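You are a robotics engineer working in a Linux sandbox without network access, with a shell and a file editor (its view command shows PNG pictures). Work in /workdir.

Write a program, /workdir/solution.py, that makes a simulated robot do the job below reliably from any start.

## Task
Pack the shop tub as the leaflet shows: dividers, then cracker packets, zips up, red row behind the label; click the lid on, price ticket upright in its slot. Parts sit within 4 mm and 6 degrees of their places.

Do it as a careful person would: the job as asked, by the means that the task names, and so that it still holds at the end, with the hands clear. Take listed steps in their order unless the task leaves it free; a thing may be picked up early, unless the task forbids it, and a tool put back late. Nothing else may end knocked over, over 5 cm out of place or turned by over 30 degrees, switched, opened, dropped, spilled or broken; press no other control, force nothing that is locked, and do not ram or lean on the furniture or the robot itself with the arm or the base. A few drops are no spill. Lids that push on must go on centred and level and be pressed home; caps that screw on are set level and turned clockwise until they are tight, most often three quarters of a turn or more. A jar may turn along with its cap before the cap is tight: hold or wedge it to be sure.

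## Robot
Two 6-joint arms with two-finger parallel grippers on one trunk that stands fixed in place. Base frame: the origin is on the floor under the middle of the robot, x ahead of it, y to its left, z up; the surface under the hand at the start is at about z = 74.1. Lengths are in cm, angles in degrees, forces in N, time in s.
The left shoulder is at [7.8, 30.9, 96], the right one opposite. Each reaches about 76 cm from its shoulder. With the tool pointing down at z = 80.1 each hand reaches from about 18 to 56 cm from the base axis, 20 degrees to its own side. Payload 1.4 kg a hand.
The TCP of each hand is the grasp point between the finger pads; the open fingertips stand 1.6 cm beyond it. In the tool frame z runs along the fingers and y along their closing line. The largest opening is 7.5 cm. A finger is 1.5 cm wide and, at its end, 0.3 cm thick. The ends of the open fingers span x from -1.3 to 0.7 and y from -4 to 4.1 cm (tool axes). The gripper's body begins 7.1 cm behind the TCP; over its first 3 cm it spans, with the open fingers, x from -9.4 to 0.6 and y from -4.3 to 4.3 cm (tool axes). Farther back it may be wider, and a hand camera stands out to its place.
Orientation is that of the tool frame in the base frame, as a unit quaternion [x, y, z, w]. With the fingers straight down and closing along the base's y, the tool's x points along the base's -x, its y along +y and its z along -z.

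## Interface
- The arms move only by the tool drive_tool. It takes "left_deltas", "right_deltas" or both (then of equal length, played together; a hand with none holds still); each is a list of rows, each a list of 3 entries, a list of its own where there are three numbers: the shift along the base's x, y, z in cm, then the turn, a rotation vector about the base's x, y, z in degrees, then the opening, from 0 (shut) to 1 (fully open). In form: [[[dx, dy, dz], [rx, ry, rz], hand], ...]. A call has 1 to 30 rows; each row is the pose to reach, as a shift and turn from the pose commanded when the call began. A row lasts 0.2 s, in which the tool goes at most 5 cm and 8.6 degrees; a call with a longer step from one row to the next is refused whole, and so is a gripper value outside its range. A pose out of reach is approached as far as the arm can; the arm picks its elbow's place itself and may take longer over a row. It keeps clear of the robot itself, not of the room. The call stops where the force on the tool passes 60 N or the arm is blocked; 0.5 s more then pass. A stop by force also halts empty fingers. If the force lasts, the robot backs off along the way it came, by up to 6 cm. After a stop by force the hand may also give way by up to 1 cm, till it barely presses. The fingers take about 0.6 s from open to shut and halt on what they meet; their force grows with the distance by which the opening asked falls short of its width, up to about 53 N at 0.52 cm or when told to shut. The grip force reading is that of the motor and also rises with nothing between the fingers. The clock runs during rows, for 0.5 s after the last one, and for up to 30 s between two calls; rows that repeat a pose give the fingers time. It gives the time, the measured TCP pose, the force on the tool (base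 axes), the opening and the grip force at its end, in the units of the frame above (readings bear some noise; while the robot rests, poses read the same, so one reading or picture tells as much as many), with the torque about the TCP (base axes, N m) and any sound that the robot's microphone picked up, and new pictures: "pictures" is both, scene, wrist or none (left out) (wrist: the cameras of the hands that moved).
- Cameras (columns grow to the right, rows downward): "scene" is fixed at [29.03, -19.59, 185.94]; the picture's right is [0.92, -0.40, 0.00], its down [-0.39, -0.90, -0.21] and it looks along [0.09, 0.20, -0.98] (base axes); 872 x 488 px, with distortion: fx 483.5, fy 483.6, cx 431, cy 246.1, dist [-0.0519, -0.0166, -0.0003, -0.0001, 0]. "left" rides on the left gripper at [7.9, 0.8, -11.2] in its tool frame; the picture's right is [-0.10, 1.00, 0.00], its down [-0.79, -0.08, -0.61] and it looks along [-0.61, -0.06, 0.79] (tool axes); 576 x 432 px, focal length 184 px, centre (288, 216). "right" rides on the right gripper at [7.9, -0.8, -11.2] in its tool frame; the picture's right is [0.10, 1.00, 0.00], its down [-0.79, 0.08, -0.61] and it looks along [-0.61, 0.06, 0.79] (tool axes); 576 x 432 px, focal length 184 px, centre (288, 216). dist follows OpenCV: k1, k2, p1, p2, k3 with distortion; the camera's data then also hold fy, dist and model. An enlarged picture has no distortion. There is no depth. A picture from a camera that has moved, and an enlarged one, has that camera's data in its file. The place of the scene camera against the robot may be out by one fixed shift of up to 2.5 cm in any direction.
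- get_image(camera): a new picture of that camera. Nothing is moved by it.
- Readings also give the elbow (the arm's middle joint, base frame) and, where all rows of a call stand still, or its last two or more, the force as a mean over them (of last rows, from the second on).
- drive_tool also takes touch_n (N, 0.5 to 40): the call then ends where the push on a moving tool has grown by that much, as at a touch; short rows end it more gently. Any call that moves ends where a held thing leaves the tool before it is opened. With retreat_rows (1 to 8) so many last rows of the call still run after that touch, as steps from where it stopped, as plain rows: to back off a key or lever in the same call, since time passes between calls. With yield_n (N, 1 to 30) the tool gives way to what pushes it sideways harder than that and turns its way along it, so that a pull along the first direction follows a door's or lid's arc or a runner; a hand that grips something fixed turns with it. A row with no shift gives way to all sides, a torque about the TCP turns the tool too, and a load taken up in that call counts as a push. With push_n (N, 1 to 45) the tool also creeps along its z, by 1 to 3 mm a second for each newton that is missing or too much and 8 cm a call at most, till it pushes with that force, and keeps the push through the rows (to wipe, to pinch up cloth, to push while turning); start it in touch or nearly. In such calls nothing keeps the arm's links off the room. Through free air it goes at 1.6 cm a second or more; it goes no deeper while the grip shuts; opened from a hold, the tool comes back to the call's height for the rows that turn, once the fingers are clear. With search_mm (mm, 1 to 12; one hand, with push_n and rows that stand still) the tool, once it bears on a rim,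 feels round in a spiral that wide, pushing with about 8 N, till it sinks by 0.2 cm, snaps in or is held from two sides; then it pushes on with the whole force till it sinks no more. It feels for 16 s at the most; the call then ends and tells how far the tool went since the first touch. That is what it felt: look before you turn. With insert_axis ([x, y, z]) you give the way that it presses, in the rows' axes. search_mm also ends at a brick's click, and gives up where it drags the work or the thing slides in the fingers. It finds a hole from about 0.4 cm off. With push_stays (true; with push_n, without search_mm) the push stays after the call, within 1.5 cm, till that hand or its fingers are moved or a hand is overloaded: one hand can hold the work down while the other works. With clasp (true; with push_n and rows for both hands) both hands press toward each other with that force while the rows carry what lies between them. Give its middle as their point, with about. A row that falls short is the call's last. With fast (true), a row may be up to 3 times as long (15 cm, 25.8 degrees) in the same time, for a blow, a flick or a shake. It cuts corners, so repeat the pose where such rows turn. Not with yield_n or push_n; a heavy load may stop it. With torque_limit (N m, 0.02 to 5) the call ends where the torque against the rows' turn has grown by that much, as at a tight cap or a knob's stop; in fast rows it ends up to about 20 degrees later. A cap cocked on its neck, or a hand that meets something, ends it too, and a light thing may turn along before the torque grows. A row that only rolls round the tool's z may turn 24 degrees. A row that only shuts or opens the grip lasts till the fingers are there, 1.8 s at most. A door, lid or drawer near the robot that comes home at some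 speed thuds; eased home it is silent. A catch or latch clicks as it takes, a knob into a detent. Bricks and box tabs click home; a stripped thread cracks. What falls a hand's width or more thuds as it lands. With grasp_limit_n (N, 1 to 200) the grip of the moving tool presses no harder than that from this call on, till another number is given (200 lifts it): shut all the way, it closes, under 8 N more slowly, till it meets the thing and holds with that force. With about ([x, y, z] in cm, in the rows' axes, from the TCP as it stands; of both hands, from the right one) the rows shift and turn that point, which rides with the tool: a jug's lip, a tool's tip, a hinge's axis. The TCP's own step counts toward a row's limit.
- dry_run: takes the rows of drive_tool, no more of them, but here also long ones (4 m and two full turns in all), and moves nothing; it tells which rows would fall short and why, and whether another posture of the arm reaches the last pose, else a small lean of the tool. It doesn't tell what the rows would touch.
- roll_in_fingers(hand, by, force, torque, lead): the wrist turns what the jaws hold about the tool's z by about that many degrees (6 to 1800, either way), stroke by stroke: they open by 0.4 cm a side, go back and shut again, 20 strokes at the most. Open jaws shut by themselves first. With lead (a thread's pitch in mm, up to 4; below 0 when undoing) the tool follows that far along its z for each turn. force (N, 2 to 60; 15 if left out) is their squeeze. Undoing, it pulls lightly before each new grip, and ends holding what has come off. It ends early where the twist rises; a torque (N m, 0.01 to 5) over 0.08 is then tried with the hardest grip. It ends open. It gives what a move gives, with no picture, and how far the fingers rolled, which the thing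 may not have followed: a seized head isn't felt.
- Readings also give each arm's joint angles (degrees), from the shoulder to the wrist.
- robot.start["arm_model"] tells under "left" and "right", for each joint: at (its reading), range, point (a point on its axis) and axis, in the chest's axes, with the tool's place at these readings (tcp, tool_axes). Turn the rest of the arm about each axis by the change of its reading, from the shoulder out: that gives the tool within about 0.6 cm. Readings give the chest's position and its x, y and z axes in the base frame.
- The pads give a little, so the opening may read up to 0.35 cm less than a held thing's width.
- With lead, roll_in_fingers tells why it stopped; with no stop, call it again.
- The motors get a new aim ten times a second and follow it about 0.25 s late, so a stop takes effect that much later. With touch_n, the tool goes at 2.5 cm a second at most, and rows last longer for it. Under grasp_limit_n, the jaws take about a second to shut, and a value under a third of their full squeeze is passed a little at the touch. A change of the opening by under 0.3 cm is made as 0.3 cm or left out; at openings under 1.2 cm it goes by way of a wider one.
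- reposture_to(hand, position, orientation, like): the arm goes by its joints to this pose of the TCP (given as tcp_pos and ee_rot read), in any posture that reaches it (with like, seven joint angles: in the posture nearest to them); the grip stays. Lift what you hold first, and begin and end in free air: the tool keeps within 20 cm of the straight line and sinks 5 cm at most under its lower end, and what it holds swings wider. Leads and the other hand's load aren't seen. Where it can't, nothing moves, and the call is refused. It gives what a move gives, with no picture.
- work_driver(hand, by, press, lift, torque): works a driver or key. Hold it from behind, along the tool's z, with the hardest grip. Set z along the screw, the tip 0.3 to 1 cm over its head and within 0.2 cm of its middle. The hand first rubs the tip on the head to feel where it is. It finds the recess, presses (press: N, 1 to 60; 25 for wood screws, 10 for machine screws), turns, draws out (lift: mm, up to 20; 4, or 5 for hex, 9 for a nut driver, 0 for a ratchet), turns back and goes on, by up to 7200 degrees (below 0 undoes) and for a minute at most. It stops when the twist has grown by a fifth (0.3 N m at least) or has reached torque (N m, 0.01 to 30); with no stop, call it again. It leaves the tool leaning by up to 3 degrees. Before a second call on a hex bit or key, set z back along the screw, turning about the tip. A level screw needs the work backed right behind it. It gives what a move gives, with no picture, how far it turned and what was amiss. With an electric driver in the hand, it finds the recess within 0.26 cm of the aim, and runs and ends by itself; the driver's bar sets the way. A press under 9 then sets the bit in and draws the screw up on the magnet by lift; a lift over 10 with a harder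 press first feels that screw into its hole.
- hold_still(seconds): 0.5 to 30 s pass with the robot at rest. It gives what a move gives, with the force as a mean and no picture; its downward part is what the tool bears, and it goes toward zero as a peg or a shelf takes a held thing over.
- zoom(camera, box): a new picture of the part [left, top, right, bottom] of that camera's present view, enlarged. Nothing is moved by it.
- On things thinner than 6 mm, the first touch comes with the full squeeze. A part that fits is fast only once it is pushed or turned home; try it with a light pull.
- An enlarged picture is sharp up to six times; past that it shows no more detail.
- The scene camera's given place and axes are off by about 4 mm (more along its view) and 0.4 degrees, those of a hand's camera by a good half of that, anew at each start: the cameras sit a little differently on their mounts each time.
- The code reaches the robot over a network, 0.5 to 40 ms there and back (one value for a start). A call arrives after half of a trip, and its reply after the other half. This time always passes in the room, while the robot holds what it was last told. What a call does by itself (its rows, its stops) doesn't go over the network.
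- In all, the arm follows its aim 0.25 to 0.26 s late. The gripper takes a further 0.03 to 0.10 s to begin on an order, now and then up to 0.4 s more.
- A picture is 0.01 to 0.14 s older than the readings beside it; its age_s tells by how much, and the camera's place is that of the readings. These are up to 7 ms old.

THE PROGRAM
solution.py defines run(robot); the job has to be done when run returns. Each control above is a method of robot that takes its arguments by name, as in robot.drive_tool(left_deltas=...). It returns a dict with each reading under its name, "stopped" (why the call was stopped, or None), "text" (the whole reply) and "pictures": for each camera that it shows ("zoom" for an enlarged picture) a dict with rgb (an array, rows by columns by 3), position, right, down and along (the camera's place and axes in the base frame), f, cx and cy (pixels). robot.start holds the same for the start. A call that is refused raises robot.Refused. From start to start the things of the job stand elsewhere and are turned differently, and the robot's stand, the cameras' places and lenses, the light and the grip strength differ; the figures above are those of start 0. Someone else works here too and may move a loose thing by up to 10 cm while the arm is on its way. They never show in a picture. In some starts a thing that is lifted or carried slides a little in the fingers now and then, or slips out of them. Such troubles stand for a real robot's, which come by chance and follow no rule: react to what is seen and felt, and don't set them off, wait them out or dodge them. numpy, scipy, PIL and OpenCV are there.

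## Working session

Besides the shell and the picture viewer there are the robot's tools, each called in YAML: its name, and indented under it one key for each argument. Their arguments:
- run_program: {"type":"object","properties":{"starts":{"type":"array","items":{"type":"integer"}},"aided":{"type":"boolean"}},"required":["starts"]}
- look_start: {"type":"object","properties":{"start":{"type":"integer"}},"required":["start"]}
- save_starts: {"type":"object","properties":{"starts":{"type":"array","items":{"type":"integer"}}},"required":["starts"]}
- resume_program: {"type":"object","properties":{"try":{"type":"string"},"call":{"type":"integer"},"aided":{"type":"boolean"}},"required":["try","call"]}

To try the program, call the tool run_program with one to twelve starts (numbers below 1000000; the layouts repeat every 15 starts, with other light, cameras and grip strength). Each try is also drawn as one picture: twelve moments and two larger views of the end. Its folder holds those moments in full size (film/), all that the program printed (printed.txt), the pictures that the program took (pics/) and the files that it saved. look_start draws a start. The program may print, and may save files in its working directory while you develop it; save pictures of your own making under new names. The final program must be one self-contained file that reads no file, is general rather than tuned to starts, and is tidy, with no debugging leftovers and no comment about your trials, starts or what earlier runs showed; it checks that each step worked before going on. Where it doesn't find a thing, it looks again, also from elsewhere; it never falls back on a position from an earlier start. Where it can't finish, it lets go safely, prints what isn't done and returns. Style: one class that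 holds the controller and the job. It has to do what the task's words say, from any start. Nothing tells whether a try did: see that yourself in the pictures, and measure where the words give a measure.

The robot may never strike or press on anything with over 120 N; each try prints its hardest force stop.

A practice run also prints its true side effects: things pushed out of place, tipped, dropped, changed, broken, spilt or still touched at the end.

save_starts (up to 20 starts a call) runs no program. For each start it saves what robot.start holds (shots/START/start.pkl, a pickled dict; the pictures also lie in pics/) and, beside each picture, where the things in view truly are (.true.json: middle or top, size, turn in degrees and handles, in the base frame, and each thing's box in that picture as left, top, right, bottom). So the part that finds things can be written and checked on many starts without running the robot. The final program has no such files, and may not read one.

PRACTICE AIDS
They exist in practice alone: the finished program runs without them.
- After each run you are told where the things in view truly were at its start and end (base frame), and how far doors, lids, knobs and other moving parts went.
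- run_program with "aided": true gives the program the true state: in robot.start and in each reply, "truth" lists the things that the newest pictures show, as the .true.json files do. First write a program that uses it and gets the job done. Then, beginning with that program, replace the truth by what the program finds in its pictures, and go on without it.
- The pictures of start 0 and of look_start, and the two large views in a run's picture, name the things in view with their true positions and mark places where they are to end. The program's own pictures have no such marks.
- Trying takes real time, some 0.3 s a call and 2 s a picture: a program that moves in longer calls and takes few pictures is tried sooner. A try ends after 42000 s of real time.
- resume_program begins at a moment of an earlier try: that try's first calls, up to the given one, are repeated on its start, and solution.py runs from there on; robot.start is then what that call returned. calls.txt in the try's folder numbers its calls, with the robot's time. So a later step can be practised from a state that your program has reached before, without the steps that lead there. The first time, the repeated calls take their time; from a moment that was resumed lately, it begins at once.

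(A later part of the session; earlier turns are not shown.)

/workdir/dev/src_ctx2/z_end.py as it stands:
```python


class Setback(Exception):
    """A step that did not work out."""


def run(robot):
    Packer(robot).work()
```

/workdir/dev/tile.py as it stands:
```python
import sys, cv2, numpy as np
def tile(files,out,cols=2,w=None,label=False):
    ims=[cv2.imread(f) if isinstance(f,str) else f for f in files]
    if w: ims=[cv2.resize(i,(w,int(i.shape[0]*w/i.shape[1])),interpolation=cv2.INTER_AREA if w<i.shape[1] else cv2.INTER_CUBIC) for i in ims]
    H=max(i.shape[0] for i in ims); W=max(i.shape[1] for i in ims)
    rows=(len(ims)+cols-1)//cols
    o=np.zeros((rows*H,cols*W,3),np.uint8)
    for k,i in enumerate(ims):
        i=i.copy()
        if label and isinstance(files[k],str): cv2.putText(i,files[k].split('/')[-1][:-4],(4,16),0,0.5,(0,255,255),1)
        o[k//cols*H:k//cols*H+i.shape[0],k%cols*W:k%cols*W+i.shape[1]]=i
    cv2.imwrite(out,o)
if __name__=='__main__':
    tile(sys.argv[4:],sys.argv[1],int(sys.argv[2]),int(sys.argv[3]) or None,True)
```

```bash
cd /workdir && cat src/e_job.py src/z_end.py
```

```text
    # ------------------------------------------------------------ survey

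    def prepare_job(self):
        def upright(length, width, height):
            return -length, length, -width, width, 0, height

        def plate(name, shape, length, height):
            return self.new_thing(name, shape, upright(length, PLATE.half, height), arm=self.left, bite=-.3,
                                  opening=1.6, release=1.2, squeeze=200, rolls=9)

        self.tub = self.new_thing('tub', tub_model(), upright(TUB.length, TUB.width, TUB.height), enough=.55)
        self.rack = self.new_thing('rack', rack_model(), (-RACK.length, RACK.length, -8.4, 5.9, 0, RACK.height),
                                   [(0, RACK.pitch), (1.5, 0)])
        self.tray = self.new_thing('tray', tray_model(), upright(10.45, 8.85, TRAY.height),
                                   [(0, TRAY.row), (TRAY.pitch, 0)], enough=.5)
        self.lid = self.new_thing('lid', lid_model(), upright(LID.length, LID.width, LID.top), arm=self.left,
                                  bite=-.1, opening=3., release=3., squeeze=200, rolls=21)
        self.ticket = plate('ticket', ticket_model(), TICKET.width, TICKET.height)
        self.shorts = [plate('short divider', short_model(), PLATE.short, PLATE.height) for _ in range(2)]
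        self.longs = [plate('long divider', long_model(), PLATE.long, PLATE.height) for _ in range(3)]
        self.packets = [self.new_thing('packet', packet_model(), upright(PACKET.width, PACKET.half, PACKET.height),
                                       enough=.4, arm=self.right, bite=.4, opening=2.4, release=1., squeeze=15,
                                       rolls=6) for _ in range(12)]
        for slot, part in enumerate([self.ticket, *self.shorts, *self.longs], -3):
            part.home = self.rack, shift(0, slot * RACK.pitch, RACK.foot)
            self.assume(part, *part.home, sigmas(.05, .3))
        for k, part in enumerate(self.packets):
            part.home = self.tray, shift((k % 3 - 1) * TRAY.pitch, (k // 3 - 1.5) * TRAY.row, TRAY.foot)
            part.settled = False
            self.assume(part, *part.home, sigmas(.1, 1.))
        for thing in (self.tub, self.rack, self.tray, self.lid):
            self.assume_standing(thing, shift(-100, 0))
            thing.origin = None
        self.tints, self.site = [], None

    def other(self, arm):
        return self.left if arm is self.right else self.right

    def parts_of(self, stand):
        return [part for part in self.things if part.parent is stand]

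    def park(self, arm):
        """Takes a hand out of the other's way, to where its camera overlooks the packing place."""
        post = shift(28, 25 * arm.side, 106) @ tool(-34 * arm.side, 42)
        if np.linalg.norm(self.pose(arm)[:3, 3] - post[:3, 3]) > 3:
            self.travel(arm, post, None if self.carried(arm) else 1.2)

    def discover(self, arm, thing, middle, extent, yaws=np.arange(-145, -34, 6.)):
        """Finds a thing somewhere round middle, from one lookout after another."""
        for aside, yaw, pitch, distance in ((0, 0, 20, 42), (8, 20, 25, 38), (-8, -20, 25, 38), (0, 0, 40, 42)):
            point = np.array([middle[0] - 3, middle[1] + aside, ORIGIN[2]])
            poses = (self.vantage(arm, point, self.bearing(arm, point) / 2 + yaw, pitch + more, 0, distance + more / 2)
                     for more in range(0, 31, 5))
            pose = next((pose for pose in poses if self.height(pose) > 17 and self.reaches(arm, pose)), None)
            if pose is not None:
                self.travel(arm, pose, None if self.carried(arm) else OPEN)
                if self.find(arm, thing, middle, extent, yaws):
                    return
        raise Setback('the %s was not found' % thing.name)

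    def overlook(self, arm, thing, yaw, pitch, roll, distance):
        """Takes a camera over a thing, from the side that yaw gives, leaning as the reach asks."""
        point = apply(self.pose(thing), (0, -1, 3))
        bearing = self.bearing(arm, point)
        poses = (self.vantage(arm, point, bearing + yaw, pitch + more * np.cos(yaw * DEG),
                              roll - more * np.sin(yaw * DEG), distance + more / 4) for more in range(0, 31, 5))
        pose = next((pose for pose in poses if self.height(pose) > 15 and self.reaches(arm, pose)), None)
        if pose is not None:
            self.travel(arm, pose)
        return pose is not None

    def calibrate(self, arm, thing):
        """Looks at a thing from several sides, which brings out the arm's hidden errors."""
        for side in ((0, 25, 0, 30), (60, 10, -15, 27), (0, 5, 15, 28), (-65, 10, 20, 28), (-20, 35, -15, 36)):
            if self.overlook(arm, thing, *side):
                self.locate(arm, thing)

    def sample_tints(self, view):
        """The colour that shines through each packet's shoulder, and on how many px it shows."""
        u, w = np.mgrid[-1.6:1.7:.15, 5.4:7.3:.15].reshape(2, -1)
        picture, samples = np.log(cv2.GaussianBlur(view.rgb, (0, 0), 1.5) + 5), np.zeros((12, 3))
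        for sample, packet in zip(samples, self.packets):
            pose = inverse(self.eye(view.arm)) @ self.pose(packet)
            eye = inverse(pose)[:3, 3] - (0, 0, 6.5)
            points = apply(pose, np.c_[u, np.sign(eye[1]) * np.minimum((8.3 - w) / 2.4, .9), w])
            spots = project(view, points)
            clear = ((spots > 2) & (spots < np.array(picture.shape[1::-1]) - 3)).all(1)
            self.cover(view, packet)
            for cover, blocks in view.covers:
                clear &= ~hidden(apply(inverse(cover), points), inverse(cover)[:3, 3], blocks + (-.2, .2))
            if clear.sum() > 20:
                red, green, blue = picture[tuple(spots[clear].round().astype(int).T[::-1])].T
                facing = max(abs(eye[1]) / np.linalg.norm(eye) - .15, 0)
                sample[:] = np.mean(red - green), np.mean(blue - green), clear.mean() * facing
        self.tints.append(samples)

    def sort_packets(self):
        """Tells the packets' colours, three of each, from as many looks as it takes to be sure."""
        arm, names = self.right, np.repeat(list(COLOURS), 3)
        wanted = np.array([COLOURS[name] for name in names])
        wanted -= wanted.mean(0)
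        for count, (yaw, pitch, distance) in enumerate(((0, 25, 34), (-20, 15, 32), (20, 35, 36), (25, 15, 30),
                                                        (-25, 30, 34), (0, 40, 38))):
            facing = heading(self.pose(self.tray)) + 90 - self.bearing(arm, self.pose(self.tray)[:3, 3])
            if self.overlook(arm, self.tray, facing + yaw, pitch, 0, distance):
                self.locate(arm, self.tray)
                self.sample_tints(self.photograph(arm, np.vstack([apply(self.pose(p), (0, 0, 7)) for p in self.packets]), 3.))
            if len(self.tints) < 3:
                continue
            samples, tints = np.array(self.tints)[..., :2], np.zeros((12, 2))
            weights = np.array(self.tints)[..., 2:] + 1e-6
            for _ in range(8):
                casts = ((samples - tints) * weights).sum(1, keepdims=True) / weights.sum(1, keepdims=True)
                tints = ((samples - casts) * weights).sum(0) / weights.sum(0)
            tints = (tints - tints.mean(0)) * wanted.std() / tints.std(0).mean()
            costs = np.linalg.norm(tints[:, None] - wanted, axis=2)
            chosen = linear_sum_assignment(costs ** 2)[1]
            for packet, name in zip(self.packets, names[chosen]):
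                packet.name = name + ' packet'
            print('TINTS', ''.join(n[0] for n in names[chosen]), (tints * 100).round(1).tolist(), weights.sum(0).ravel())
            if (names[costs.argmin(1)] == names[chosen]).all() and weights.sum(0).min() > .2:
                return

    def survey(self):
        for arm in self.arms:
            self.park(arm)
        self.discover(self.right, self.tray, (50, -27), (14, 22))
        self.calibrate(self.right, self.tray)
        self.sort_packets()
        self.discover(self.right, self.tub, (55, 0), (12, 20))
        self.park(self.right)
        self.discover(self.left, self.rack, (50, 32), (16, 24))
        self.calibrate(self.left, self.rack)
        self.discover(self.left, self.lid, (70, 35), (17, 21))
        self.discover(self.left, self.tub, (55, 0), (12, 20))

    def locate(self, arm, thing):
        """Looks at a standing thing again; searches for it if it is no longer where it was."""
        if self.track(self.photograph(arm, self.extent(thing)), thing):
            return
        pose = self.pose(thing)
        around = pose[:2, 3], (12, 12), heading(pose) + np.arange(-42, 43, 6)
        if not self.find(arm, thing, *around):
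            self.discover(arm, thing, *around)

    # ------------------------------------------------------------ shifting things on the table

    def approach(self, arm, stand, choose, rise, opening):
        """Hovers over the grasp that choose() gives in the frame of stand, until a look confirms it."""
        for _ in range(5):
            grasp = choose()
            if grasp is None:
                raise OutOfReach('the %s is out of reach' % stand.name)
            before = self.pose(stand) @ grasp
            self.travel(arm, self.above(arm, before, rise), opening)
            hover = self.pose(arm)
            self.locate(arm, stand)
            moved = untwist(inverse(before) @ self.pose(stand) @ grasp) / sigmas(1, 6)
            stayed = np.linalg.norm(self.pose(arm)[:3, 3] - hover[:3, 3]) < 1.5
            if np.linalg.norm(moved) < 1 and stayed and self.reaches(arm, self.pose(stand) @ grasp):
                return grasp
        raise Setback('the %s does not stay in its place' % stand.name)

    def descend(self, arm, target, touch=12):
        """Comes down on a pose from straight above; returns by how much it was stopped short."""
        over = shift(z=2.5) @ target
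        self.glide(arm, over if self.reaches(arm, over) else self.above(arm, target, 2.5))
        if self.glide(arm, target, touch_n=touch):
            return self.pose(arm)[2, 3] - target[2, 3]
        return 0.

    def berth(self, stand, *poses):
        """How far a stand would stay from the other things on its way through the poses."""
        points = box_points(stand.hull)
        way = [blend(a, b, part) for a, b in zip(poses, poses[1:]) for part in np.linspace(.15, 1, 7)] or poses
        return self.room(np.vstack([apply(pose, points) for pose in way]), stand, *self.parts_of(stand))

    def first_grip(self, arm, stand, grasps, opening, *poses):
        """The first grasp that the arm reaches with the stand at each pose, clear of the other things."""
        probes = self.probes(arm, opening)
        for grasp in grasps:
            if (all(self.reaches(arm, pose @ grasp, shift(z=1.5) @ pose @ grasp) for pose in poses)
                    and self.headroom(apply(poses[0] @ grasp, probes), stand) > .15):
                return grasp
        return None

    def slide(self, arm, stand, goal, grasps, opening):
        """Takes a stand by a wall and slides it to goal, round whatever is in the way."""
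        self.park(self.other(arm))
        grasp = self.approach(arm, stand, lambda: self.first_grip(arm, stand, grasps, opening, self.pose(stand), goal),
                              max(12 - grasps[0][2, 3], 5), opening)
        start = self.pose(stand)
        if self.descend(arm, start @ grasp) > .5:
            self.lift(arm, 3, 7)
            return
        detours = [blend(start, goal, .5)] + [shift(x, y) @ blend(start, goal, part) for part in (0, .5)
                                               for x in (-3, -7) for y in (0, -3, 3)]
        detour = max((pose for pose in detours if self.reaches(arm, pose @ grasp)),
                     key=lambda pose: min(self.berth(stand, start, pose, goal), 1.5), default=start)
        self.set_grip(arm, 0, grasp_limit_n=30)
        with suppress(Slipped):
            self.glide(arm, *(shift(z=.3) @ pose @ grasp for pose in (start, detour, goal)), goal @ grasp, pace=1.)
        self.set_grip(arm, opening)
        self.assume_standing(stand, self.pose(arm) @ inverse(grasp), 1., 6.)
        self.lift(arm, 3, 9)
        self.locate(arm, stand)

    def fetch_tub(self):
        """Brings the tub to a place where both hands reach all of it."""
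        tub = self.tub
        if self.site is None:
            self.site = max((self.pose(None) @ shift(x, y) @ turn(W, -90) for x in (37, 35.5, 34) for y in (-1, 1, -3)),
                            key=lambda pose: min(self.berth(tub, pose), 3.5))
        for _ in range(4):
            if (np.abs(untwist(inverse(self.site) @ self.pose(tub)) / sigmas(1.5, 7)) < 1).all():
                return
            depth = -.3 if any(part.arm is self.right for part in self.parts_of(tub)) else .7
            options = []
            for arm in self.arms:
                grasps = [shift(-arm.side * (TUB.length - .1), v, TUB.height - depth) @ tool(90, pitch)
                          for pitch in range(15, 51, 5) for v in (0, -TUB.row)]
                grasp = self.first_grip(arm, tub, grasps, 2.6, shift(1.) @ self.pose(tub), self.site)
                if grasp is not None and not self.carried(arm):
                    options.append((grasp[2, 2], arm, grasps))
            if not options:
                raise Setback('the tub is out of reach')
            _, arm, grasps = min(options, key=lambda option: option[0])
            with suppress(OutOfReach):
                self.slide(arm, tub, self.site, grasps, 2.6)
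                self.locate(self.other(arm), tub)
        raise Setback('the tub could not be brought to the packing place')

    def slide_tray(self, goal):
        """Slides the tray by the front wall of an empty pocket."""
        pockets = [packet.home[1] for packet in self.packets if packet.parent is not self.tray]
        grasps = [pocket @ shift(u, -1.38, TRAY.height - TRAY.foot - .2) @ tool(flip, pitch)
                  for pocket in pockets for flip, u in ((180, 1.5), (0, -1.5), (0, 0)) for pitch in (15, 25)]
        self.slide(self.right, self.tray, goal, grasps, 1.8)

    def bring_tray(self):
        """Slides the tray as little as it takes to have all its packets within reach."""
        tray, arm = self.tray, self.right
        start = self.pose(tray)
        tray.origin = start if tray.origin is None else tray.origin
        tops = [packet.home[1] @ shift(z=PACKET.height + 2.5) for packet in self.parts_of(tray)]

        def fault(way):
            pose = shift(*way) @ start
            far = sum(not any(self.reaches(arm, pose @ top @ tool(flip, 15)) for flip in (180, 0)) for top in tops)
            return 10 * far + 100 * (self.berth(tray, start, pose) < 1.5) + np.hypot(way[0], 1.5 * way[1])

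        self.slide_tray(shift(*min(((x, y) for x in range(-12, 1, 2) for y in range(-10, 5, 2)), key=fault)) @ start)

    def drag(self, arm, thing, spot, way):
        """Draws a flat thing over the table with the shut fingertips pressed on a spot of it."""
        def choose():
            pose = self.pose(thing)
            point = apply(pose, spot)
            for tilt in range(0, 56, 5):
                lean = turn(W, self.bearing(arm, point)) @ turn(V, -tilt) @ tool(-90 * arm.side, 15)
                hand = shift(*(point - 1.6 * lean[:3, 2])) @ lean
                if self.reaches(arm, shift(z=2) @ hand, shift(z=-1) @ hand, shift(*way) @ hand):
                    return inverse(pose) @ hand
            return None

        grasp = self.approach(arm, thing, choose, 5., 0.)
        self.descend(arm, shift(z=-.6) @ self.pose(thing) @ grasp, 5)
        start = self.pose(arm)
        self.glide(arm, shift(*way) @ start, pace=.8, wait=6, push_n=6, insert_axis=[0, 0, -1])
        self.assume_standing(thing, shift(*(self.pose(arm) - start)[:2, 3]) @ self.pose(thing), 1.2, 7.)
        self.lift(arm, 2, 7)
        self.locate(arm, thing)

    def drag_rack(self, goal):
        for _ in range(4):
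            way = (goal - self.pose(self.rack))[:3, 3] * (1, 1, 0)
            if np.linalg.norm(way) < 1.5:
                return
            self.drag(self.left, self.rack, (0, 0, RACK.height), way * min(1, 9 / np.linalg.norm(way)))

    def bring_lid(self):
        """Draws the lid in until its ridge can be taken, and the rack too where that is in the way."""
        lid, arm = self.lid, self.left
        for _ in range(8):
            pose = self.pose(lid)
            inward = -turn(W, self.bearing(arm, pose[:3, 3]))[:3, 0]
            ways = np.arange(0, 26.)
            rolls = [self.least_roll(lid, shift(*way * inward) @ pose) for way in ways]
            free = next((way - 1 for way in ways[1:] if self.berth(lid, shift(*way * inward) @ pose) < 1.2), ways[-1])
            enough, easy = (next((way for way, roll in zip(ways, rolls) if roll <= most), ways[-1])
                            for most in (lid.rolls - 3, 6))
            print('lid', xyz(pose), 'free', free, 'enough', enough, 'easy', easy, rolls[0])
            if rolls[0] <= 9 or (rolls[0] <= lid.rolls and free < 3):
                return
            if free < enough:
                self.rack.origin = self.pose(self.rack) if self.rack.origin is None else self.rack.origin
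                self.drag_rack(shift(*min(easy - free + 1, 12) * inward) @ self.pose(self.rack))
            else:
                spot = np.clip(pose[:3, :3].T @ inward * 4.5, (-8, -5, 0), (8, 5, 0)) + LID.height * W
                self.drag(arm, lid, spot, min(easy, free, 9) * inward)
        raise Setback('the lid could not be drawn within reach')

    # ------------------------------------------------------------ taking and setting parts

    def grasps(self, part, pose):
        """The reachable grasps on the top of a part at this pose, those with the least roll first."""
        arm, top = part.arm, shift(z=part.hull[2, 1] + part.bite)
        for roll in range(0, part.rolls + 1, 3):
            for flip in (0, 180)[::arm.side]:
                outward = np.sign((pose @ tool(flip))[:2, 1] @ turn(W, self.bearing(arm, pose[:3, 3]))[:2, 0])
                for pitch in (15, 20, 25, 10):
                    grasp = top @ tool(flip, pitch, outward * roll)
                    if self.reaches(arm, pose @ grasp, shift(z=2) @ pose @ grasp):
                        yield roll, grasp, top @ tool(flip, pitch)

    def least_roll(self, part, pose):
        return next(self.grasps(part, pose), (90,))[0]

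    def facing(self, part, pose, grasp):
        """The way round, of the two that look alike, in which the arm can hold a part at this pose."""
        return next((half for half in (np.eye(4), turn(W, 180)) if self.reaches(part.arm, pose @ half @ grasp)), None)

    def take(self, part, host, hover):
        """Takes a part by its top, in a way that lets the arm bring it to hover in the host's frame."""
        arm, stand = part.arm, part.parent or part

        def choose():
            for _, grasp, held in self.grasps(part, self.pose(part)):
                if self.facing(part, shift(.7) @ self.pose(host) @ hover, held) is not None:
                    part.grasp = held
                    return inverse(self.pose(stand)) @ self.pose(part) @ grasp
            return None

        self.park(self.other(arm))
        grasp = self.approach(arm, stand, choose, 5., part.opening)
        if self.descend(arm, self.pose(stand) @ grasp) < .45:
            self.set_grip(arm, 0, grasp_limit_n=part.squeeze)
            if arm.width > .025:
                part.settled = False
                self.assume(part, arm, inverse(part.grasp), np.zeros(6))
                self.loosen(part, sigmas((.25, .05, .25), (.7, 2., .7)), part.grasp[:3, 3])
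                self.lift(arm, 3, 7)
                return True
            self.set_grip(arm, part.release)
        self.lift(arm, 3, 6)
        return False

    def inspect(self, part, host, goal, eyes):
        """How far a part is from goal in the host's frame, or None if no camera shows the part."""
        seen = False
        for eye in eyes:
            view = self.photograph(eye, self.extent(host, part), 1.)
            self.track(view, host)
            if part.arm is self.left or self.height(self.pose(part)) > TUB.height - 1:
                seen |= self.track(view, part)
        middle = shift(z=part.hull[2, 1] / 2 * (part.parent is host))
        miss = untwist(inverse(self.pose(host) @ goal @ middle) @ self.pose(part) @ middle)
        print('   miss', miss / sigmas(1, 1), 'own', self.mean[part.slots] / sigmas(1, 1), seen)
        return miss

    def bring(self, part, host, goal, **options):
        return self.glide(part.arm, self.pose(host) @ goal @ inverse(self.in_hand(part)), **options)

    def align(self, part, host, goal, tolerance, eyes):
        """Brings a held part to goal in the host's frame, by looking and correcting."""
        for _ in range(4):
            if (np.abs(self.inspect(part, host, goal, eyes)) < tolerance).all():
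                return
            self.bring(part, host, goal)

    def carry(self, part, host, place, rise):
        """Takes a part and carries it to rise above its place; returns the place as the part faces."""
        arm = part.arm
        for _ in range(5):
            if part.parent is not arm and not self.take(part, host, shift(z=rise) @ place):
                continue
            half = self.facing(part, self.pose(host) @ shift(z=rise) @ place, inverse(self.in_hand(part)))
            before = self.pose(host)
            if half is not None:
                self.travel(arm, before @ shift(z=rise) @ place @ half @ inverse(self.in_hand(part)))
            if host is self.tub:
                self.locate(self.other(arm), host)
                if half is None or np.linalg.norm((self.pose(host) - before)[:2, 3]) > 1.5:
                    self.fetch_tub()
                    continue
            return place @ half
        raise Setback('the %s could not be taken' % part.name)

    def let_go(self, part, host, place):
        arm = part.arm
        self.relax(arm)
        self.set_grip(arm, part.release)
        self.assume(part, host, place, sigmas((.15, .1, .3), (1.5, 2, 1)))
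        self.lift(arm, 5, 8)

    def insert(self, part, host, place, stages, slack):
        """Lowers a part into its place, setting it straight at each (rise, tolerance) of the stages."""
        arm = part.arm
        eyes = self.other(arm), arm
        for _ in range(4):
            place = self.carry(part, host, place, stages[0][0]) if part.parent is not arm else place
            for count, (rise, tolerance) in enumerate(stages):
                if count:
                    self.bring(part, host, shift(z=rise) @ place, touch_n=8)
                self.align(part, host, shift(z=rise) @ place, tolerance, eyes)
            self.bring(part, host, place, touch_n=8)
            if (np.abs(self.inspect(part, host, place, eyes)) < slack).all():
                self.let_go(part, host, place)
                if (np.abs(self.inspect(part, host, place, eyes)) < slack).all():
                    return
            else:
                self.bring(part, host, shift(z=stages[0][0]) @ place)
        raise Setback('the %s does not go into its place' % part.name)

    # ------------------------------------------------------------ the job

    def set_divider(self, plate, place):
        stages = [(TUB.height + .5, sigmas((.12, .2, .4), (2, 1.2, 1.5))),
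                  (PLATE.height + .7, sigmas((.1, .1, .4), (2, 1, 1.)))]
        self.insert(plate, self.tub, place, stages, sigmas((.35, .3, .3), (5, 2.5, 3)))

    def set_packet(self, colour, place):
        waiting = [packet for packet in self.parts_of(self.tray) if packet.name.startswith(colour)]
        packet = min(waiting, key=lambda packet: packet.home[1][1, 3])
        if self.least_roll(packet, shift(.5) @ self.pose(packet)) > packet.rolls:
            self.bring_tray()
        stages = [(TUB.height + .5, sigmas((.15, .2, .5), (2, 2, 3)))]
        self.insert(packet, self.tub, place, stages, sigmas((.5, .5, .4), (5, 5, 6)))

    def close_lid(self):
        lid, tub, arm = self.lid, self.tub, self.left
        self.park(self.right)
        self.discover(arm, lid, self.pose(lid)[:2, 3], (12, 12), heading(self.pose(lid)) + np.arange(-42, 43, 6))
        self.bring_lid()
        place = self.carry(lid, tub, shift(z=LID.seat), 3.)
        eyes = self.right, arm
        self.align(lid, tub, shift(z=3) @ place, sigmas((.2, .2, .5), (1.5, 1.5, 1.5)), eyes)
        self.bring(lid, tub, shift(z=1.3) @ place, touch_n=8)
        self.align(lid, tub, shift(z=1.3) @ place, sigmas((.1, .1, .3), (1, 1, .7)), eyes)
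        self.bring(lid, tub, place, touch_n=8, pace=.3)
        self.heard = ''
        for force in (12, 28, 45):
            self.press(arm, force, 12)
            print('press', force, self.heard, arm.force)
            if self.heard:
                break
        self.let_go(lid, tub, place)
        self.jolt(tub)
        self.inspect(lid, tub, place, eyes)

    def set_ticket(self):
        rise = LID.top - LID.floor
        stages = [(rise + 1.2, sigmas((.15, .15, .4), (2, 1, 1.5))), (rise + .4, sigmas((.07, .06, .2), (2, 1, .8)))]
        self.insert(self.ticket, self.lid, shift(z=LID.floor), stages, sigmas((.3, .2, .3), (4, 3, 3)))

    def put_back(self, stand, move):
        for _ in range(3):
            if stand.origin is None or (np.abs(untwist(inverse(stand.origin) @ self.pose(stand))) < sigmas(2, 15)).all():
                return
            move(stand.origin)
        raise Setback('the %s is not back in its place' % stand.name)

    def steps(self):
        floor = shift(z=TUB.floor)
        yield 'survey', self.survey
        yield 'tub', self.fetch_tub
        for plate, u in zip(self.shorts, (TUB.groove, -TUB.groove)):
            yield 'short divider', partial(self.set_divider, plate, floor @ shift(u) @ turn(W, 90))
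        for plate, v in zip(self.longs, (TUB.row, 0, -TUB.row)):
            yield 'long divider', partial(self.set_divider, plate, floor @ shift(0, v))
        for row, colour in enumerate(COLOURS):
            for u in (6.12, 0, -6.12):
                yield colour + ' packet', partial(self.set_packet, colour, floor @ shift(u, (row - 1.5) * TUB.row))
        yield 'tray', partial(self.put_back, self.tray, self.slide_tray)
        yield 'lid', self.close_lid
        yield 'ticket', self.set_ticket
        yield 'rack', partial(self.put_back, self.rack, self.drag_rack)
        for arm in self.arms:
            yield 'park', partial(self.park, arm)


class Setback(Exception):
    """A step that did not work out."""


class OutOfReach(Setback):
    """A thing stands where the hand cannot take it."""


class Slipped(Setback):
    """A thing has left the fingers."""


def run(robot):
    Packer(robot).work()
```

```bash
cd /workdir && cat dev/hook.py dev/e1.py dev/off.py && ls runs/018_start8 | head -20 && tail -n 70 runs/018_start8/log.txt | cut -c1-220
```

```text
# ================================================================ dev hooks
import pickle, time, traceback, os
np.set_printoptions(precision=2, suppress=True, linewidth=200)
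def xyz(T): return np.r_[T[:3,3],heading(T)].round(2)
def six(T):
    e=untwist(T); return np.r_[e[:3],e[3:]/DEG].round(2)
def draw(im,view,shape,pose):
    e=visible(view,shape,pose)
    if not len(e): return
    x,n,sc,_=outline(view,e,pose); y,_,q=match(view,e,pose,3)
    for a,b,m,qq,w,s in zip(x,y,n,q,e[:,WEIGHT],sc):
        t=np.array([-m[1],m[0]])*2; c=(0,255,0) if qq>.3*w and np.linalg.norm(a-b)<max(1.2,.05*s) else (0,0,255)
        cv2.line(im,tuple(((a-t)*16).astype(int)),tuple(((a+t)*16).astype(int)),c,1,cv2.LINE_AA,4)
_print=print; _log=[]
def print(*a,**k):
    if not _log: _log.append(open('log.txt','w'))
    _print(*a,file=_log[0],flush=True)
def say(*a): print(*a); _print(*a)
def reshape(s):
    M={'tub':tub_model,'rack':rack_model,'tray':tray_model,'lid':lid_model,'ticket':ticket_model,'short divider':short_model,'long divider':long_model}; C={}
    for t in s.things:
        k=t.name if t.name in M else 'p'
        if k not in C: C[k]=M.get(k,packet_model)()
        t.shape=C[k]
class Dev(Packer):
    n=0; verbose=True
    def state(s):
        return {k:v for k,v in s.__dict__.items() if k not in('robot',)}
    def photograph(s,arm,*a,**k):
        v=Packer.photograph(s,arm,*a,**k); s.n+=1; v.n=s.n
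        v.im=v.rgb[:,:,::-1].astype(np.uint8); cv2.imwrite('v%03d.png'%s.n,v.im); v.im=np.clip(255*(v.im/255)**.75,0,255).astype(np.uint8)
        st=s.state(); st['covariance']=st['covariance'].astype(np.float64)
        import gzip; pickle.dump((st,arm.name,v.focal,v.centre),gzip.open('v%03d.pkl'%s.n,'wb',1))
        return v
    def measure(s,view,thing,*a,**k):
        f=Packer.measure(s,view,thing,*a,**k); s._f=f; s._all=getattr(s,'_all',[])[-3:]+[f]; return f
    def track(s,view,thing):
        e0=inverse(s.eye(view.arm))@s.pose(thing); s._all=[]; ok=Packer.track(s,view,thing); A=s._all
        f=s._f if ok else A[0]; s.note(view,thing,f,ok,e0,'JOLT' if ok and f is not A[0] else 'track'); s._all=[]; return ok
    def note(s,view,thing,f,ok,e0,what):
        s.cover(view,thing); draw(view.im,view,s.whole(thing),f.pose); cv2.imwrite('o%03d.jpg'%view.n,view.im)
        f.view=None; s._f=None
        print('  v%03d %s %s %s %s sc %.2f n %.0f sur %.1f d'%(view.n,view.arm.name[0],what,thing.name,'ok' if ok else 'FAIL',f.score,f.agreed,f.surprise),six(inverse(e0)@f.pose),'f %.0f'%view.focal)
    def update(s,arm,thing,found):
        Packer.update(s,arm,thing,found); s._f=found
    def candidate(s,view,thing,*a,**k):
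        t=time.time(); f,p=Packer.candidate(s,view,thing,*a,**k); s.note(view,thing,f,True,f.pose,'cand %.1fs %s'%(time.time()-t,xyz(p))); return f,p
    def read(s,reply):
        Packer.read(s,reply); s.now=reply['time_s']
    def drive(s,arm,path,grip=None,**o):
        goal=forward(arm.chain,path[-1])@arm.rest; r=Packer.drive(s,arm,path,grip,**o)
        if s.verbose: print('t%.1f %s'%(s.now,arm.name[0]),s.pose(arm)[:3,3].round(2),'err',np.r_[arm.reading[:3,3]-goal[:3,3],turn_vector(arm.reading[:3,:3]@goal[:3,:3].T)/DEG].round(2),'w',arm.width,'F',arm.force,{k:v for k,v in o.items() if k!='insert_axis'} or '',(r or '')[:75],s.heard)
        return r
    def report(s):
        sd=np.sqrt(np.diag(s.covariance))
        print('level',s.mean[s.level],sd[s.level],'scale %.4f %.4f'%(s.mean[s.scale[0]],sd[s.scale[0]]))
        for a in s.arms:
            print(a.name,'off',s.mean[a.offset],sd[a.offset],'base',s.mean[a.base],'seat',s.mean[a.seat]/sigmas(1,1),sd[a.seat]/sigmas(1,1))
        for t in (s.tub,s.rack,s.tray,s.lid): print(t.name,xyz(s.pose(t)))
    def save(s,name):
        pickle.dump(s.state(),open(name+'.pkl','wb')); print('SAVED',name,'t',s.now,'call',s.robot.calls)
    @classmethod
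    def load(cls,robot,path):
        s=cls.__new__(cls); s.__dict__.update(pickle.load(open(path,'rb'))); s.robot=robot; reshape(s); s.read(robot.start); return s
class Counting:
    def __init__(s,robot): s.r=robot; s.start=robot.start; s.Refused=robot.Refused; s.calls=0
    def __getattr__(s,k):
        def f(**o): s.calls+=1; return getattr(s.r,k)(**o)
        return f
def resume(robot,run,name):
    import re
    s=Dev.load(robot,'/workdir/runs/%s/%s.pkl'%(run,name))
    m=re.search(r'SAVED %s t \S+ call (\d+)'%name,open('/workdir/runs/%s/log.txt'%run).read()); robot.calls=int(m.group(1)) if m else 0
    return s
def play(s,first=0,last=99):
    for i,(name,step) in enumerate(s.steps()):
        if first<=i<=last:
            print('=== STEP',i,name); s.step=i; step(); s.save('s%02d'%i)
    s.report(); say('done t %.0f pics %d'%(s.now,s.n))
def run(robot):
    t=time.time(); robot=Counting(robot)
    try: experiment(robot)
    except Exception: print(traceback.format_exc()); say(traceback.format_exc()[-300:])
    say('real %.0f s'%(time.time()-t))
def experiment(robot):
    s=resume(robot,'016_start8','s06')
    for p in s.packets: p.bite=.4; p.enough=.4
    play(s,7)
"""offline helpers: import solution (dev build) and load saved views"""
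import sys,gzip,pickle,numpy as np,cv2,os
sys.path.insert(0,'/workdir'); sys.path.insert(0,'/workdir/dev')
import types
S=types.ModuleType('S')
import glob
src=''.join(open(f).read() for f in sorted(glob.glob('/workdir/src/*.py')))+open('/workdir/dev/hook.py').read()
exec(compile(src,'solution','exec'),S.__dict__)
S.print=print
globals().update({k:v for k,v in S.__dict__.items() if not k.startswith('__') and k!='print'})
from tile import tile
def load(run,n):
    st,name,f,c=pickle.load(gzip.open('/workdir/runs/%s/v%03d.pkl'%(run,n)))
    s=Packer.__new__(Packer); s.__dict__.update(st)
    S.reshape(s)
    rgb=cv2.imread('/workdir/runs/%s/v%03d.png'%(run,n))[:,:,::-1].astype(np.float32).copy()
    return s,Record(arm=getattr(s,name),rgb=rgb,focal=f,centre=c,covers=[])
def canvas(v,g=.75): return np.clip(255*(v.rgb[:,:,::-1]/255)**g,0,255).astype(np.uint8).copy()
calls.txt
film
film.png
log.txt
o096.jpg
o097.jpg
o098.jpg
o099.jpg
o100.jpg
o101.jpg
o102.jpg
o103.jpg
o104.jpg
o105.jpg
o106.jpg
o107.jpg
o108.jpg
o109.jpg
o110.jpg
o111.jpg
  v213 l cand 0.5s [ 79.83  27.06  73.61 -80.67] lid ok sc 0.84 n 116 sur 0.7 d [0. 0. 0. 0. 0. 0.] f 884
lid [ 79.98  26.95  73.82 -80.66] free 6.0 enough 13.0 easy 18.0 90
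t668.6 l [58.93 27.77 81.86] err [-0.13 -0.04 -0.14  0.28  0.34 -0.25] w 0.0 F [ 2.9  0.6 -0.6]   
  v214 l track rack FAIL sc 0.20 n 21 sur 1.2 d [-0.03  0.21  0.16  0.35  0.14 -0.06] f 530
  v215 l cand 0.7s [  59.34   26.83   73.8  -123.6 ] rack ok sc 0.56 n 58 sur 0.2 d [0. 0. 0. 0. 0. 0.] f 184
  v216 l cand 0.7s [  59.25   26.71   73.78 -123.64] rack ok sc 0.51 n 52 sur 0.3 d [0. 0. 0. 0. 0. 0.] f 402
t676.7 l [ 46.38  26.78 102.56] err [-0.03 -0.01  0.02 -0.02  0.15 -0.04] w 7.47 F [ 0.6 -0.5 -1. ]   
  v217 l cand 0.7s [  59.38   26.97   73.77 -123.97] rack ok sc 0.68 n 69 sur 0.1 d [0. 0. 0. 0. 0. 0.] f 390
  v218 l cand 0.8s [  59.41   26.94   73.73 -124.46] rack ok sc 0.69 n 70 sur 0.2 d [0. 0. 0. 0. 0. 0.] f 698
t684.3 l [59.37 27.39 81.94] err [ 0.    0.06 -0.11 -0.16  0.32 -0.17] w 0.0 F [-2.4 -0.6 -0.1]   
  v219 l track rack FAIL sc 0.58 n 59 sur 0.2 d [ 0.02 -0.06 -0.09 -0.13 -0.06  0.08] f 530
  v220 l cand 0.9s [  59.25   26.67   73.78 -123.73] rack ok sc 0.62 n 64 sur 0.1 d [0. 0. 0. 0. 0. 0.] f 184
  v221 l cand 1.0s [  59.1    26.43   73.73 -123.77] rack ok sc 0.53 n 54 sur 0.2 d [0. 0. 0. 0. 0. 0.] f 402
t693.0 l [ 46.66  26.35 102.57] err [-0.05 -0.02  0.03  0.11  0.23  0.12] w 7.5 F [ 1.8 -0.5  0.9]   
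  v222 l cand 0.9s [  59.4    27.05   73.76 -123.97] rack ok sc 0.73 n 74 sur 0.1 d [0. 0. 0. 0. 0. 0.] f 390
  v223 l cand 1.0s [  59.46   27.1    73.74 -124.29] rack ok sc 0.70 n 71 sur 0.2 d [0. 0. 0. 0. 0. 0.] f 663
t701.1 l [59.43 27.56 82.05] err [ 0.01  0.07 -0.01  0.4   0.22  0.03] w 0.0 F [-0.3 -0.9 -0.1]   
  v224 l track rack FAIL sc 0.56 n 58 sur 0.3 d [ 0.05 -0.07 -0.1  -0.14 -0.08  0.15] f 530
  v225 l cand 1.0s [  59.19   26.66   73.79 -123.32] rack ok sc 0.62 n 64 sur 0.1 d [0. 0. 0. 0. 0. 0.] f 184
  v226 l cand 1.0s [  59.13   26.56   73.72 -123.54] rack ok sc 0.53 n 54 sur 0.3 d [0. 0. 0. 0. 0. 0.] f 402
t709.9 l [ 46.71  26.5  102.63] err [-0.05 -0.02  0.09  0.16 -0.08  0.27] w 7.5 F [ 1.7 -0.5  1.4]   
  v227 l cand 0.9s [  59.44   27.     73.79 -123.94] rack ok sc 0.70 n 70 sur 0.0 d [0. 0. 0. 0. 0. 0.] f 390
  v228 l cand 1.0s [  59.49   26.99   73.73 -124.56] rack ok sc 0.67 n 68 sur 0.2 d [0. 0. 0. 0. 0. 0.] f 663
t718.0 l [59.42 27.55 82.12] err [-0.03  0.15  0.06 -0.04 -0.06  0.15] w 0.0 F [-0.5 -0.4  0.3]   
  v229 l track rack FAIL sc 0.55 n 57 sur 0.3 d [-0.01 -0.11 -0.08 -0.14 -0.07  0.21] f 530
  v230 l cand 0.9s [  59.12   26.5    73.79 -123.56] rack ok sc 0.61 n 62 sur 0.1 d [0. 0. 0. 0. 0. 0.] f 184
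  v231 l cand 1.1s [  59.04   26.38   73.75 -123.67] rack ok sc 0.50 n 51 sur 0.1 d [0. 0. 0. 0. 0. 0.] f 414
t726.9 l [ 46.84  26.31 102.52] err [ 0.06 -0.12 -0.02  0.23  0.12 -0.11] w 7.5 F [-0.7  0.4 -0.7]   
  v232 l cand 1.0s [  59.53   26.98   73.79 -124.15] rack ok sc 0.72 n 73 sur 0.0 d [0. 0. 0. 0. 0. 0.] f 390
  v233 l cand 1.0s [  59.59   27.05   73.79 -124.39] rack ok sc 0.68 n 69 sur 0.0 d [0. 0. 0. 0. 0. 0.] f 663
t735.1 l [59.56 27.47 82.  ] err [ 0.05  0.03 -0.07  0.37  0.21  0.17] w 0.0 F [ 0.1 -0.5  0.6]   
  v234 l track rack FAIL sc 0.55 n 56 sur 0.4 d [ 0.04 -0.11 -0.1  -0.15 -0.08  0.19] f 530
  v235 l cand 1.0s [  59.1    26.44   73.78 -123.47] rack ok sc 0.63 n 64 sur 0.1 d [0. 0. 0. 0. 0. 0.] f 184
  v236 l cand 1.1s [  59.21   26.59   73.73 -123.61] rack ok sc 0.56 n 57 sur 0.2 d [0. 0. 0. 0. 0. 0.] f 402
t744.0 l [ 46.84  26.44 102.53] err [ 0.01 -0.04 -0.01  0.33  0.21 -0.12] w 7.45 F [0.7 0.5 0.2]   
  v237 l cand 0.9s [  59.52   26.99   73.79 -124.06] rack ok sc 0.74 n 75 sur 0.0 d [0. 0. 0. 0. 0. 0.] f 390
  v238 l cand 1.0s [  59.56   26.98   73.75 -124.61] rack ok sc 0.65 n 66 sur 0.1 d [0. 0. 0. 0. 0. 0.] f 663
Traceback (most recent call last):
  File "solution.py", line 1413, in run
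    try: experiment(robot)
         ~~~~~~~~~~^^^^^^^
  File "solution.py", line 1419, in experiment
    play(s,7)
    ~~~~^^^^^
  File "solution.py", line 1409, in play
    print('=== STEP',i,name); s.step=i; step(); s.save('s%02d'%i)
                                        ~~~~^^
  File "solution.py", line 1268, in close_lid
    self.bring_lid()
    ~~~~~~~~~~~~~~^^
  File "solution.py", line 1131, in bring_lid
    self.drag_rack(shift(*min(easy - free + 1, 12) * inward) @ self.pose(self.rack))
    ~~~~~~~~~~~~~~^^^^^^^^^^^^^^^^^^^^^^^^^^^^^^^^^^^^^^^^^^^^^^^^^^^^^^^^^^^^^^^^^^
  File "solution.py", line 1113, in drag_rack
    self.drag(self.left, self.rack, (0, 0, RACK.height), way * min(1, 9 / np.linalg.norm(way)))
    ~~~~~~~~~^^^^^^^^^^^^^^^^^^^^^^^^^^^^^^^^^^^^^^^^^^^^^^^^^^^^^^^^^^^^^^^^^^^^^^^^^^^^^^^^^^
  File "solution.py", line 1100, in drag
    grasp = self.approach(arm, thing, choose, 5., 0.)
  File "solution.py", line 996, in approach
    raise Setback('the %s does not stay in its place' % stand.name)
<run_path>.Setback: the rack does not stay in its place

^^^^^^^^^^^^^^^^^^^^^^^^^^^^^^^^^^^^
  File "solution.py", line 1100, in drag
    grasp = self.approach(arm, thing, choose, 5., 0.)
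  File "solution.py", line 996, in approach
    raise Setback('the %s does not stay in its place' % stand.name)
<run_path>.Setback: the rack does not stay in its place

real 456 s
```

```bash
cd /workdir && grep -n "SAVED" runs/018_start8/log.txt; sed -n 1,60p runs/018_start8/log.txt | cut -c1-200; grep -c JOLT runs/018_start8/log.txt; grep -E "FAIL|JOLT" runs/018_start8/log.txt | head -60 | cut -c1-160; python3 dev/tile.py dev/a.png 2 700 runs/018_start8/o214.jpg runs/018_start8/o218.jpg runs/018_start8/o219.jpg runs/018_start8/o213.jpg
```

```text
31:SAVED s07 t 358.9 call 221
55:SAVED s08 t 386.2 call 239
79:SAVED s09 t 411.7 call 257
109:SAVED s10 t 437.3 call 277
139:SAVED s11 t 463.6 call 298
163:SAVED s12 t 490.1 call 316
193:SAVED s13 t 515.4 call 336
223:SAVED s14 t 539.5 call 356
259:SAVED s15 t 568.7 call 380
289:SAVED s16 t 592.1 call 400
319:SAVED s17 t 619.8 call 421
349:SAVED s18 t 647.6 call 442
351:SAVED s19 t 647.6 call 442
=== STEP 7 red packet
t329.1 l [ 28.09  25.02 106.19] err [ 0.1   0.06  0.14 -0.06 -0.21 -0.19] w 1.2 F [ 0.6 -0.2  0.2]   
t334.5 r [ 41.36 -39.97  88.29] err [-0.03  0.05  0.01 -0.08 -0.03 -0.  ] w 2.37 F [-0.5 -0.7  0.2]   
  v096 r track tray ok sc 0.87 n 219 sur 2.1 d [ 0.18 -0.3  -0.11 -0.26 -0.23  0.1 ] f 457
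t336.1 r [ 41.28 -40.13  85.91] err [-0.03 -0.04  0.03  0.16 -0.23 -0.1 ] w 2.37 F [-0.5  0.7  0.2]   
t337.6 r [ 41.44 -40.11  83.42] err [ 0.08 -0.01  0.02 -0.15  0.05  0.1 ] w 2.37 F [ 0.  -0.3  0.6] {'touch_n': 12}  
t339.5 r [ 41.39 -40.16  83.34] err [-0.05 -0.05 -0.08  0.17  0.3   0.13] w 0.36 F [ 0.3 -0.7  1.1] {'grasp_limit_n': 15}  
t341.0 r [ 41.39 -40.15  90.11] err [ 0.    0.03 -0.23  0.02  0.17 -0.06] w 0.36 F [ 0.  -0.1 -0.2]   
t346.8 r [32.45 -7.27 93.29] err [ 0.03 -0.02 -0.    0.04 -0.26  0.04] w 0.35 F [ 0.6 -0.2 -0.5]   
  v097 l track tub ok sc 0.86 n 166 sur 6.4 d [-0.52 -0.01 -0.49 -0.41  0.41  0.44] f 632
  v098 l track tub ok sc 0.92 n 177 sur 0.2 d [ 0.01  0.   -0.01 -0.02 -0.03 -0.01] f 553
  v098 l track red packet ok sc 0.61 n 41 sur 0.3 d [-0.15  0.07 -0.06  0.03  0.28  0.11] f 553
  v099 r JOLT tub ok sc 0.91 n 107 sur 3.8 d [-0.47 -0.14  0.21 -0.01  0.58 -0.04] f 428
  v099 r track red packet ok sc 0.61 n 29 sur 0.2 d [ 0.   -0.04  0.   -0.12  0.01 -0.06] f 428
   miss [ 0.16  0.29 -0.17  0.4   0.03  0.14] own [-0.17 -0.   -0.01 -0.04  0.49  0.02] True
t349.4 r [32.36 -7.25 93.21] err [ 0.01 -0.04 -0.09  0.13 -0.02  0.19] w 0.35 F [-0.5  0.3 -0.6]   
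  v100 l track tub ok sc 0.91 n 173 sur 0.9 d [ 0.1   0.05 -0.   -0.   -0.02  0.04] f 553
  v100 l JOLT red packet ok sc 0.60 n 39 sur 0.3 d [-0.2   0.04  0.19  0.11  0.64  0.1 ] f 553
  v101 r track tub ok sc 0.92 n 108 sur 7.5 d [-0.16 -0.18 -0.   -0.15  0.14  0.19] f 428
  v101 r track red packet ok sc 0.73 n 34 sur 0.1 d [-0.09 -0.04  0.06 -0.2   0.2   0.  ] f 428
   miss [-0.07  0.07 -0.01 -0.17  0.48 -0.02] own [-0.32 -0.07  0.05 -0.41  0.98  0.04] True
t355.4 r [32.24 -7.15 83.23] err [-0.08  0.1   0.07 -0.    0.51 -0.04] w 0.35 F [ 0.3  0.1 -0.2] {'touch_n': 8}  
  v102 l track tub ok sc 0.82 n 152 sur 0.4 d [ 0.01  0.01  0.   -0.01 -0.02  0.02] f 663
  v103 r track tub ok sc 0.89 n 66 sur 5.5 d [-0.37 -0.13  0.01 -0.15  0.37  0.26] f 379
   miss [ 0.05 -0.15  0.16 -0.5  -0.04 -0.23] own [-0.29 -0.08  0.05 -0.44  1.    0.04] False
t357.2 r [32.32 -7.41 83.23] err [ 0.01 -0.01  0.02  0.08 -0.08 -0.01] w 0.9 F [ 0.3 -1.1  1.2]   
t358.9 r [32.33 -7.34 91.13] err [ 0.05 -0.07 -0.1  -0.08  0.08  0.01] w 0.9 F [0.6 0.1 0.1]   
  v104 l track tub ok sc 0.87 n 171 sur 0.3 d [ 0.01  0.    0.   -0.01 -0.02  0.  ] f 663
  v105 r track tub ok sc 0.81 n 122 sur 1.2 d [-0.09 -0.    0.12  0.01  0.22 -0.05] f 442
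   miss [0. 0. 0. 0. 0. 0.] own [0. 0. 0. 0. 0. 0.] False
SAVED s07 t 358.9 call 221
=== STEP 8 red packet
t363.0 r [ 46.55 -33.42  88.42] err [-0.02  0.03 -0.   -0.34 -0.25 -0.36] w 2.41 F [-1.4  0.1 -0.5]   
  v106 r track tray ok sc 0.82 n 227 sur 0.4 d [ 0.08 -0.1  -0.07 -0.16 -0.12  0.03] f 349
t364.7 r [ 46.55 -33.58  86.04] err [ 0.07  0.02  0.23  0.13  0.07 -0.01] w 2.41 F [-0.3  1.3  0.7]   
t366.3 r [ 46.48 -33.68  83.31] err [-0.04 -0.07 -0.02  0.22  0.23  0.01] w 2.41 F [-0.5 -0.6 -0.2] {'touch_n': 12}  
t368.9 r [ 46.48 -33.63  83.15] err [ 0.    0.05 -0.16 -0.18 -0.33  0.11] w 0.42 F [-0.6  0.3  0.9] {'grasp_limit_n': 15}  
t370.5 r [ 46.48 -33.63  89.97] err [ 0.    0.02 -0.18  0.01  0.16  0.02] w 0.42 F [ 1.2 -0.3  0.3]   
t375.8 r [32.49 -1.08 93.38] err [ 0.01  0.02  0.15  0.09  0.1  -0.19] w 0.42 F [-0.7  0.5  0.9]   
  v107 l track tub ok sc 0.90 n 167 sur 0.2 d [ 0.    0.    0.   -0.01 -0.01  0.  ] f 632
  v108 l track tub ok sc 0.91 n 170 sur 0.1 d [ 0.    0.    0.   -0.   -0.01 -0.  ] f 577
  v108 l track red packet ok sc 0.81 n 55 sur 0.2 d [-0.19  0.04 -0.01  0.05  0.65 -0.02] f 577
  v109 r track tub ok sc 0.82 n 108 sur 1.5 d [-0.16 -0.03  0.12 -0.05  0.29 -0.09] f 324
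  v109 r track red packet ok sc 0.68 n 33 sur 0.0 d [ 0.01  0.01 -0.01  0.01 -0.05 -0.01] f 324
   miss [-0.14  0.08  0.08  0.04  0.62 -0.2 ] own [-0.19  0.01  0.04  0.02  0.76 -0.09] True
t382.4 r [32.46 -1.22 83.05] err [ 0.01 -0.07 -0.07  0.11 -0.23  0.11] w 0.42 F [ 0.7 -0.4  2.8] {'touch_n': 8}  
  v110 l track tub ok sc 0.86 n 130 sur 0.1 d [ 0.  0. -0. -0. -0. -0.] f 663
  v111 r track tub ok sc 0.68 n 79 sur 1.7 d [-0.21 -0.07  0.01 -0.06  0.24  0.11] f 276
   miss [ 0.2   0.11 -0.02  0.26 -0.01 -0.03] own [-0.18  0.01  0.04  0.01  0.76 -0.09] False
t384.5 r [32.52 -1.36 83.05] err [ 0.   -0.    0.02  0.17  0.01 -0.08] w 1.01 F [0.1 0.3 0.3]   
t386.2 r [32.61 -1.3  90.89] err [ 0.11 -0.02 -0.18 -0.17 -0.01  0.08] w 1.01 F [-0.4  0.  -0.5]   
  v112 l track tub ok sc 0.86 n 165 sur 0.1 d [ 0.    0.    0.   -0.   -0.01 -0.  ] f 663
  v113 r track tub ok sc 0.83 n 127 sur 1.6 d [-0.11  0.    0.14  0.03  0.24 -0.03] f 340
   miss [ 0. -0.  0.  0.  0.  0.] own [0. 0. 0. 0. 0. 0.] False
SAVED s08 t 386.2 call 239
=== STEP 9 red packet
t390.5 r [ 56.58 -27.21  88.6 ] err [ 0.06  0.03  0.17 -0.12 -0.   -0.21] w 2.41 F [0.8 0.  0.5]   
  v114 r track tray ok sc 0.90 n 196 sur 0.3 d [-0.1   0.01  0.04  0.    0.05  0.04] f 316
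t392.0 r [ 56.45 -27.31  85.87] err [-0.06 -0.02  0.06 -0.04 -0.52  0.07] w 2.41 F [-2.2 -0.1 -0.5]   
t393.6 r [ 56.42 -27.34  83.26] err [-0.09 -0.04 -0.03 -0.05  0.51  0.15] w 2.41 F [-0.2  0.   0.4] {'touch_n': 12}  
7
  v099 r JOLT tub ok sc 0.91 n 107 sur 3.8 d [-0.47 -0.14  0.21 -0.01  0.58 -0.04] f 428
  v100 l JOLT red packet ok sc 0.60 n 39 sur 0.3 d [-0.2   0.04  0.19  0.11  0.64  0.1 ] f 553
  v127 r JOLT orange packet ok sc 0.80 n 38 sur 0.1 d [-0.1  -0.05  0.02 -0.33  0.4  -0.21] f 442
  v135 r JOLT orange packet ok sc 0.81 n 42 sur 0.3 d [ 0.17  0.09 -0.1   0.44 -0.85 -0.04] f 324
  v152 l JOLT green packet ok sc 0.41 n 27 sur 0.4 d [-0.42  0.11  0.02  0.36  0.92 -0.03] f 530
  v175 r JOLT green packet ok sc 0.87 n 41 sur 0.2 d [ 0.24  0.03  0.14  0.17 -1.17  0.04] f 324
  v207 r JOLT white packet ok sc 0.97 n 48 sur 0.2 d [ 0.15  0.06  0.01  0.35 -0.89  0.14] f 324
  v214 l track rack FAIL sc 0.20 n 21 sur 1.2 d [-0.03  0.21  0.16  0.35  0.14 -0.06] f 530
  v219 l track rack FAIL sc 0.58 n 59 sur 0.2 d [ 0.02 -0.06 -0.09 -0.13 -0.06  0.08] f 530
  v224 l track rack FAIL sc 0.56 n 58 sur 0.3 d [ 0.05 -0.07 -0.1  -0.14 -0.08  0.15] f 530
  v229 l track rack FAIL sc 0.55 n 57 sur 0.3 d [-0.01 -0.11 -0.08 -0.14 -0.07  0.21] f 530
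  v234 l track rack FAIL sc 0.55 n 56 sur 0.4 d [ 0.04 -0.11 -0.1  -0.15 -0.08  0.19] f 530
```

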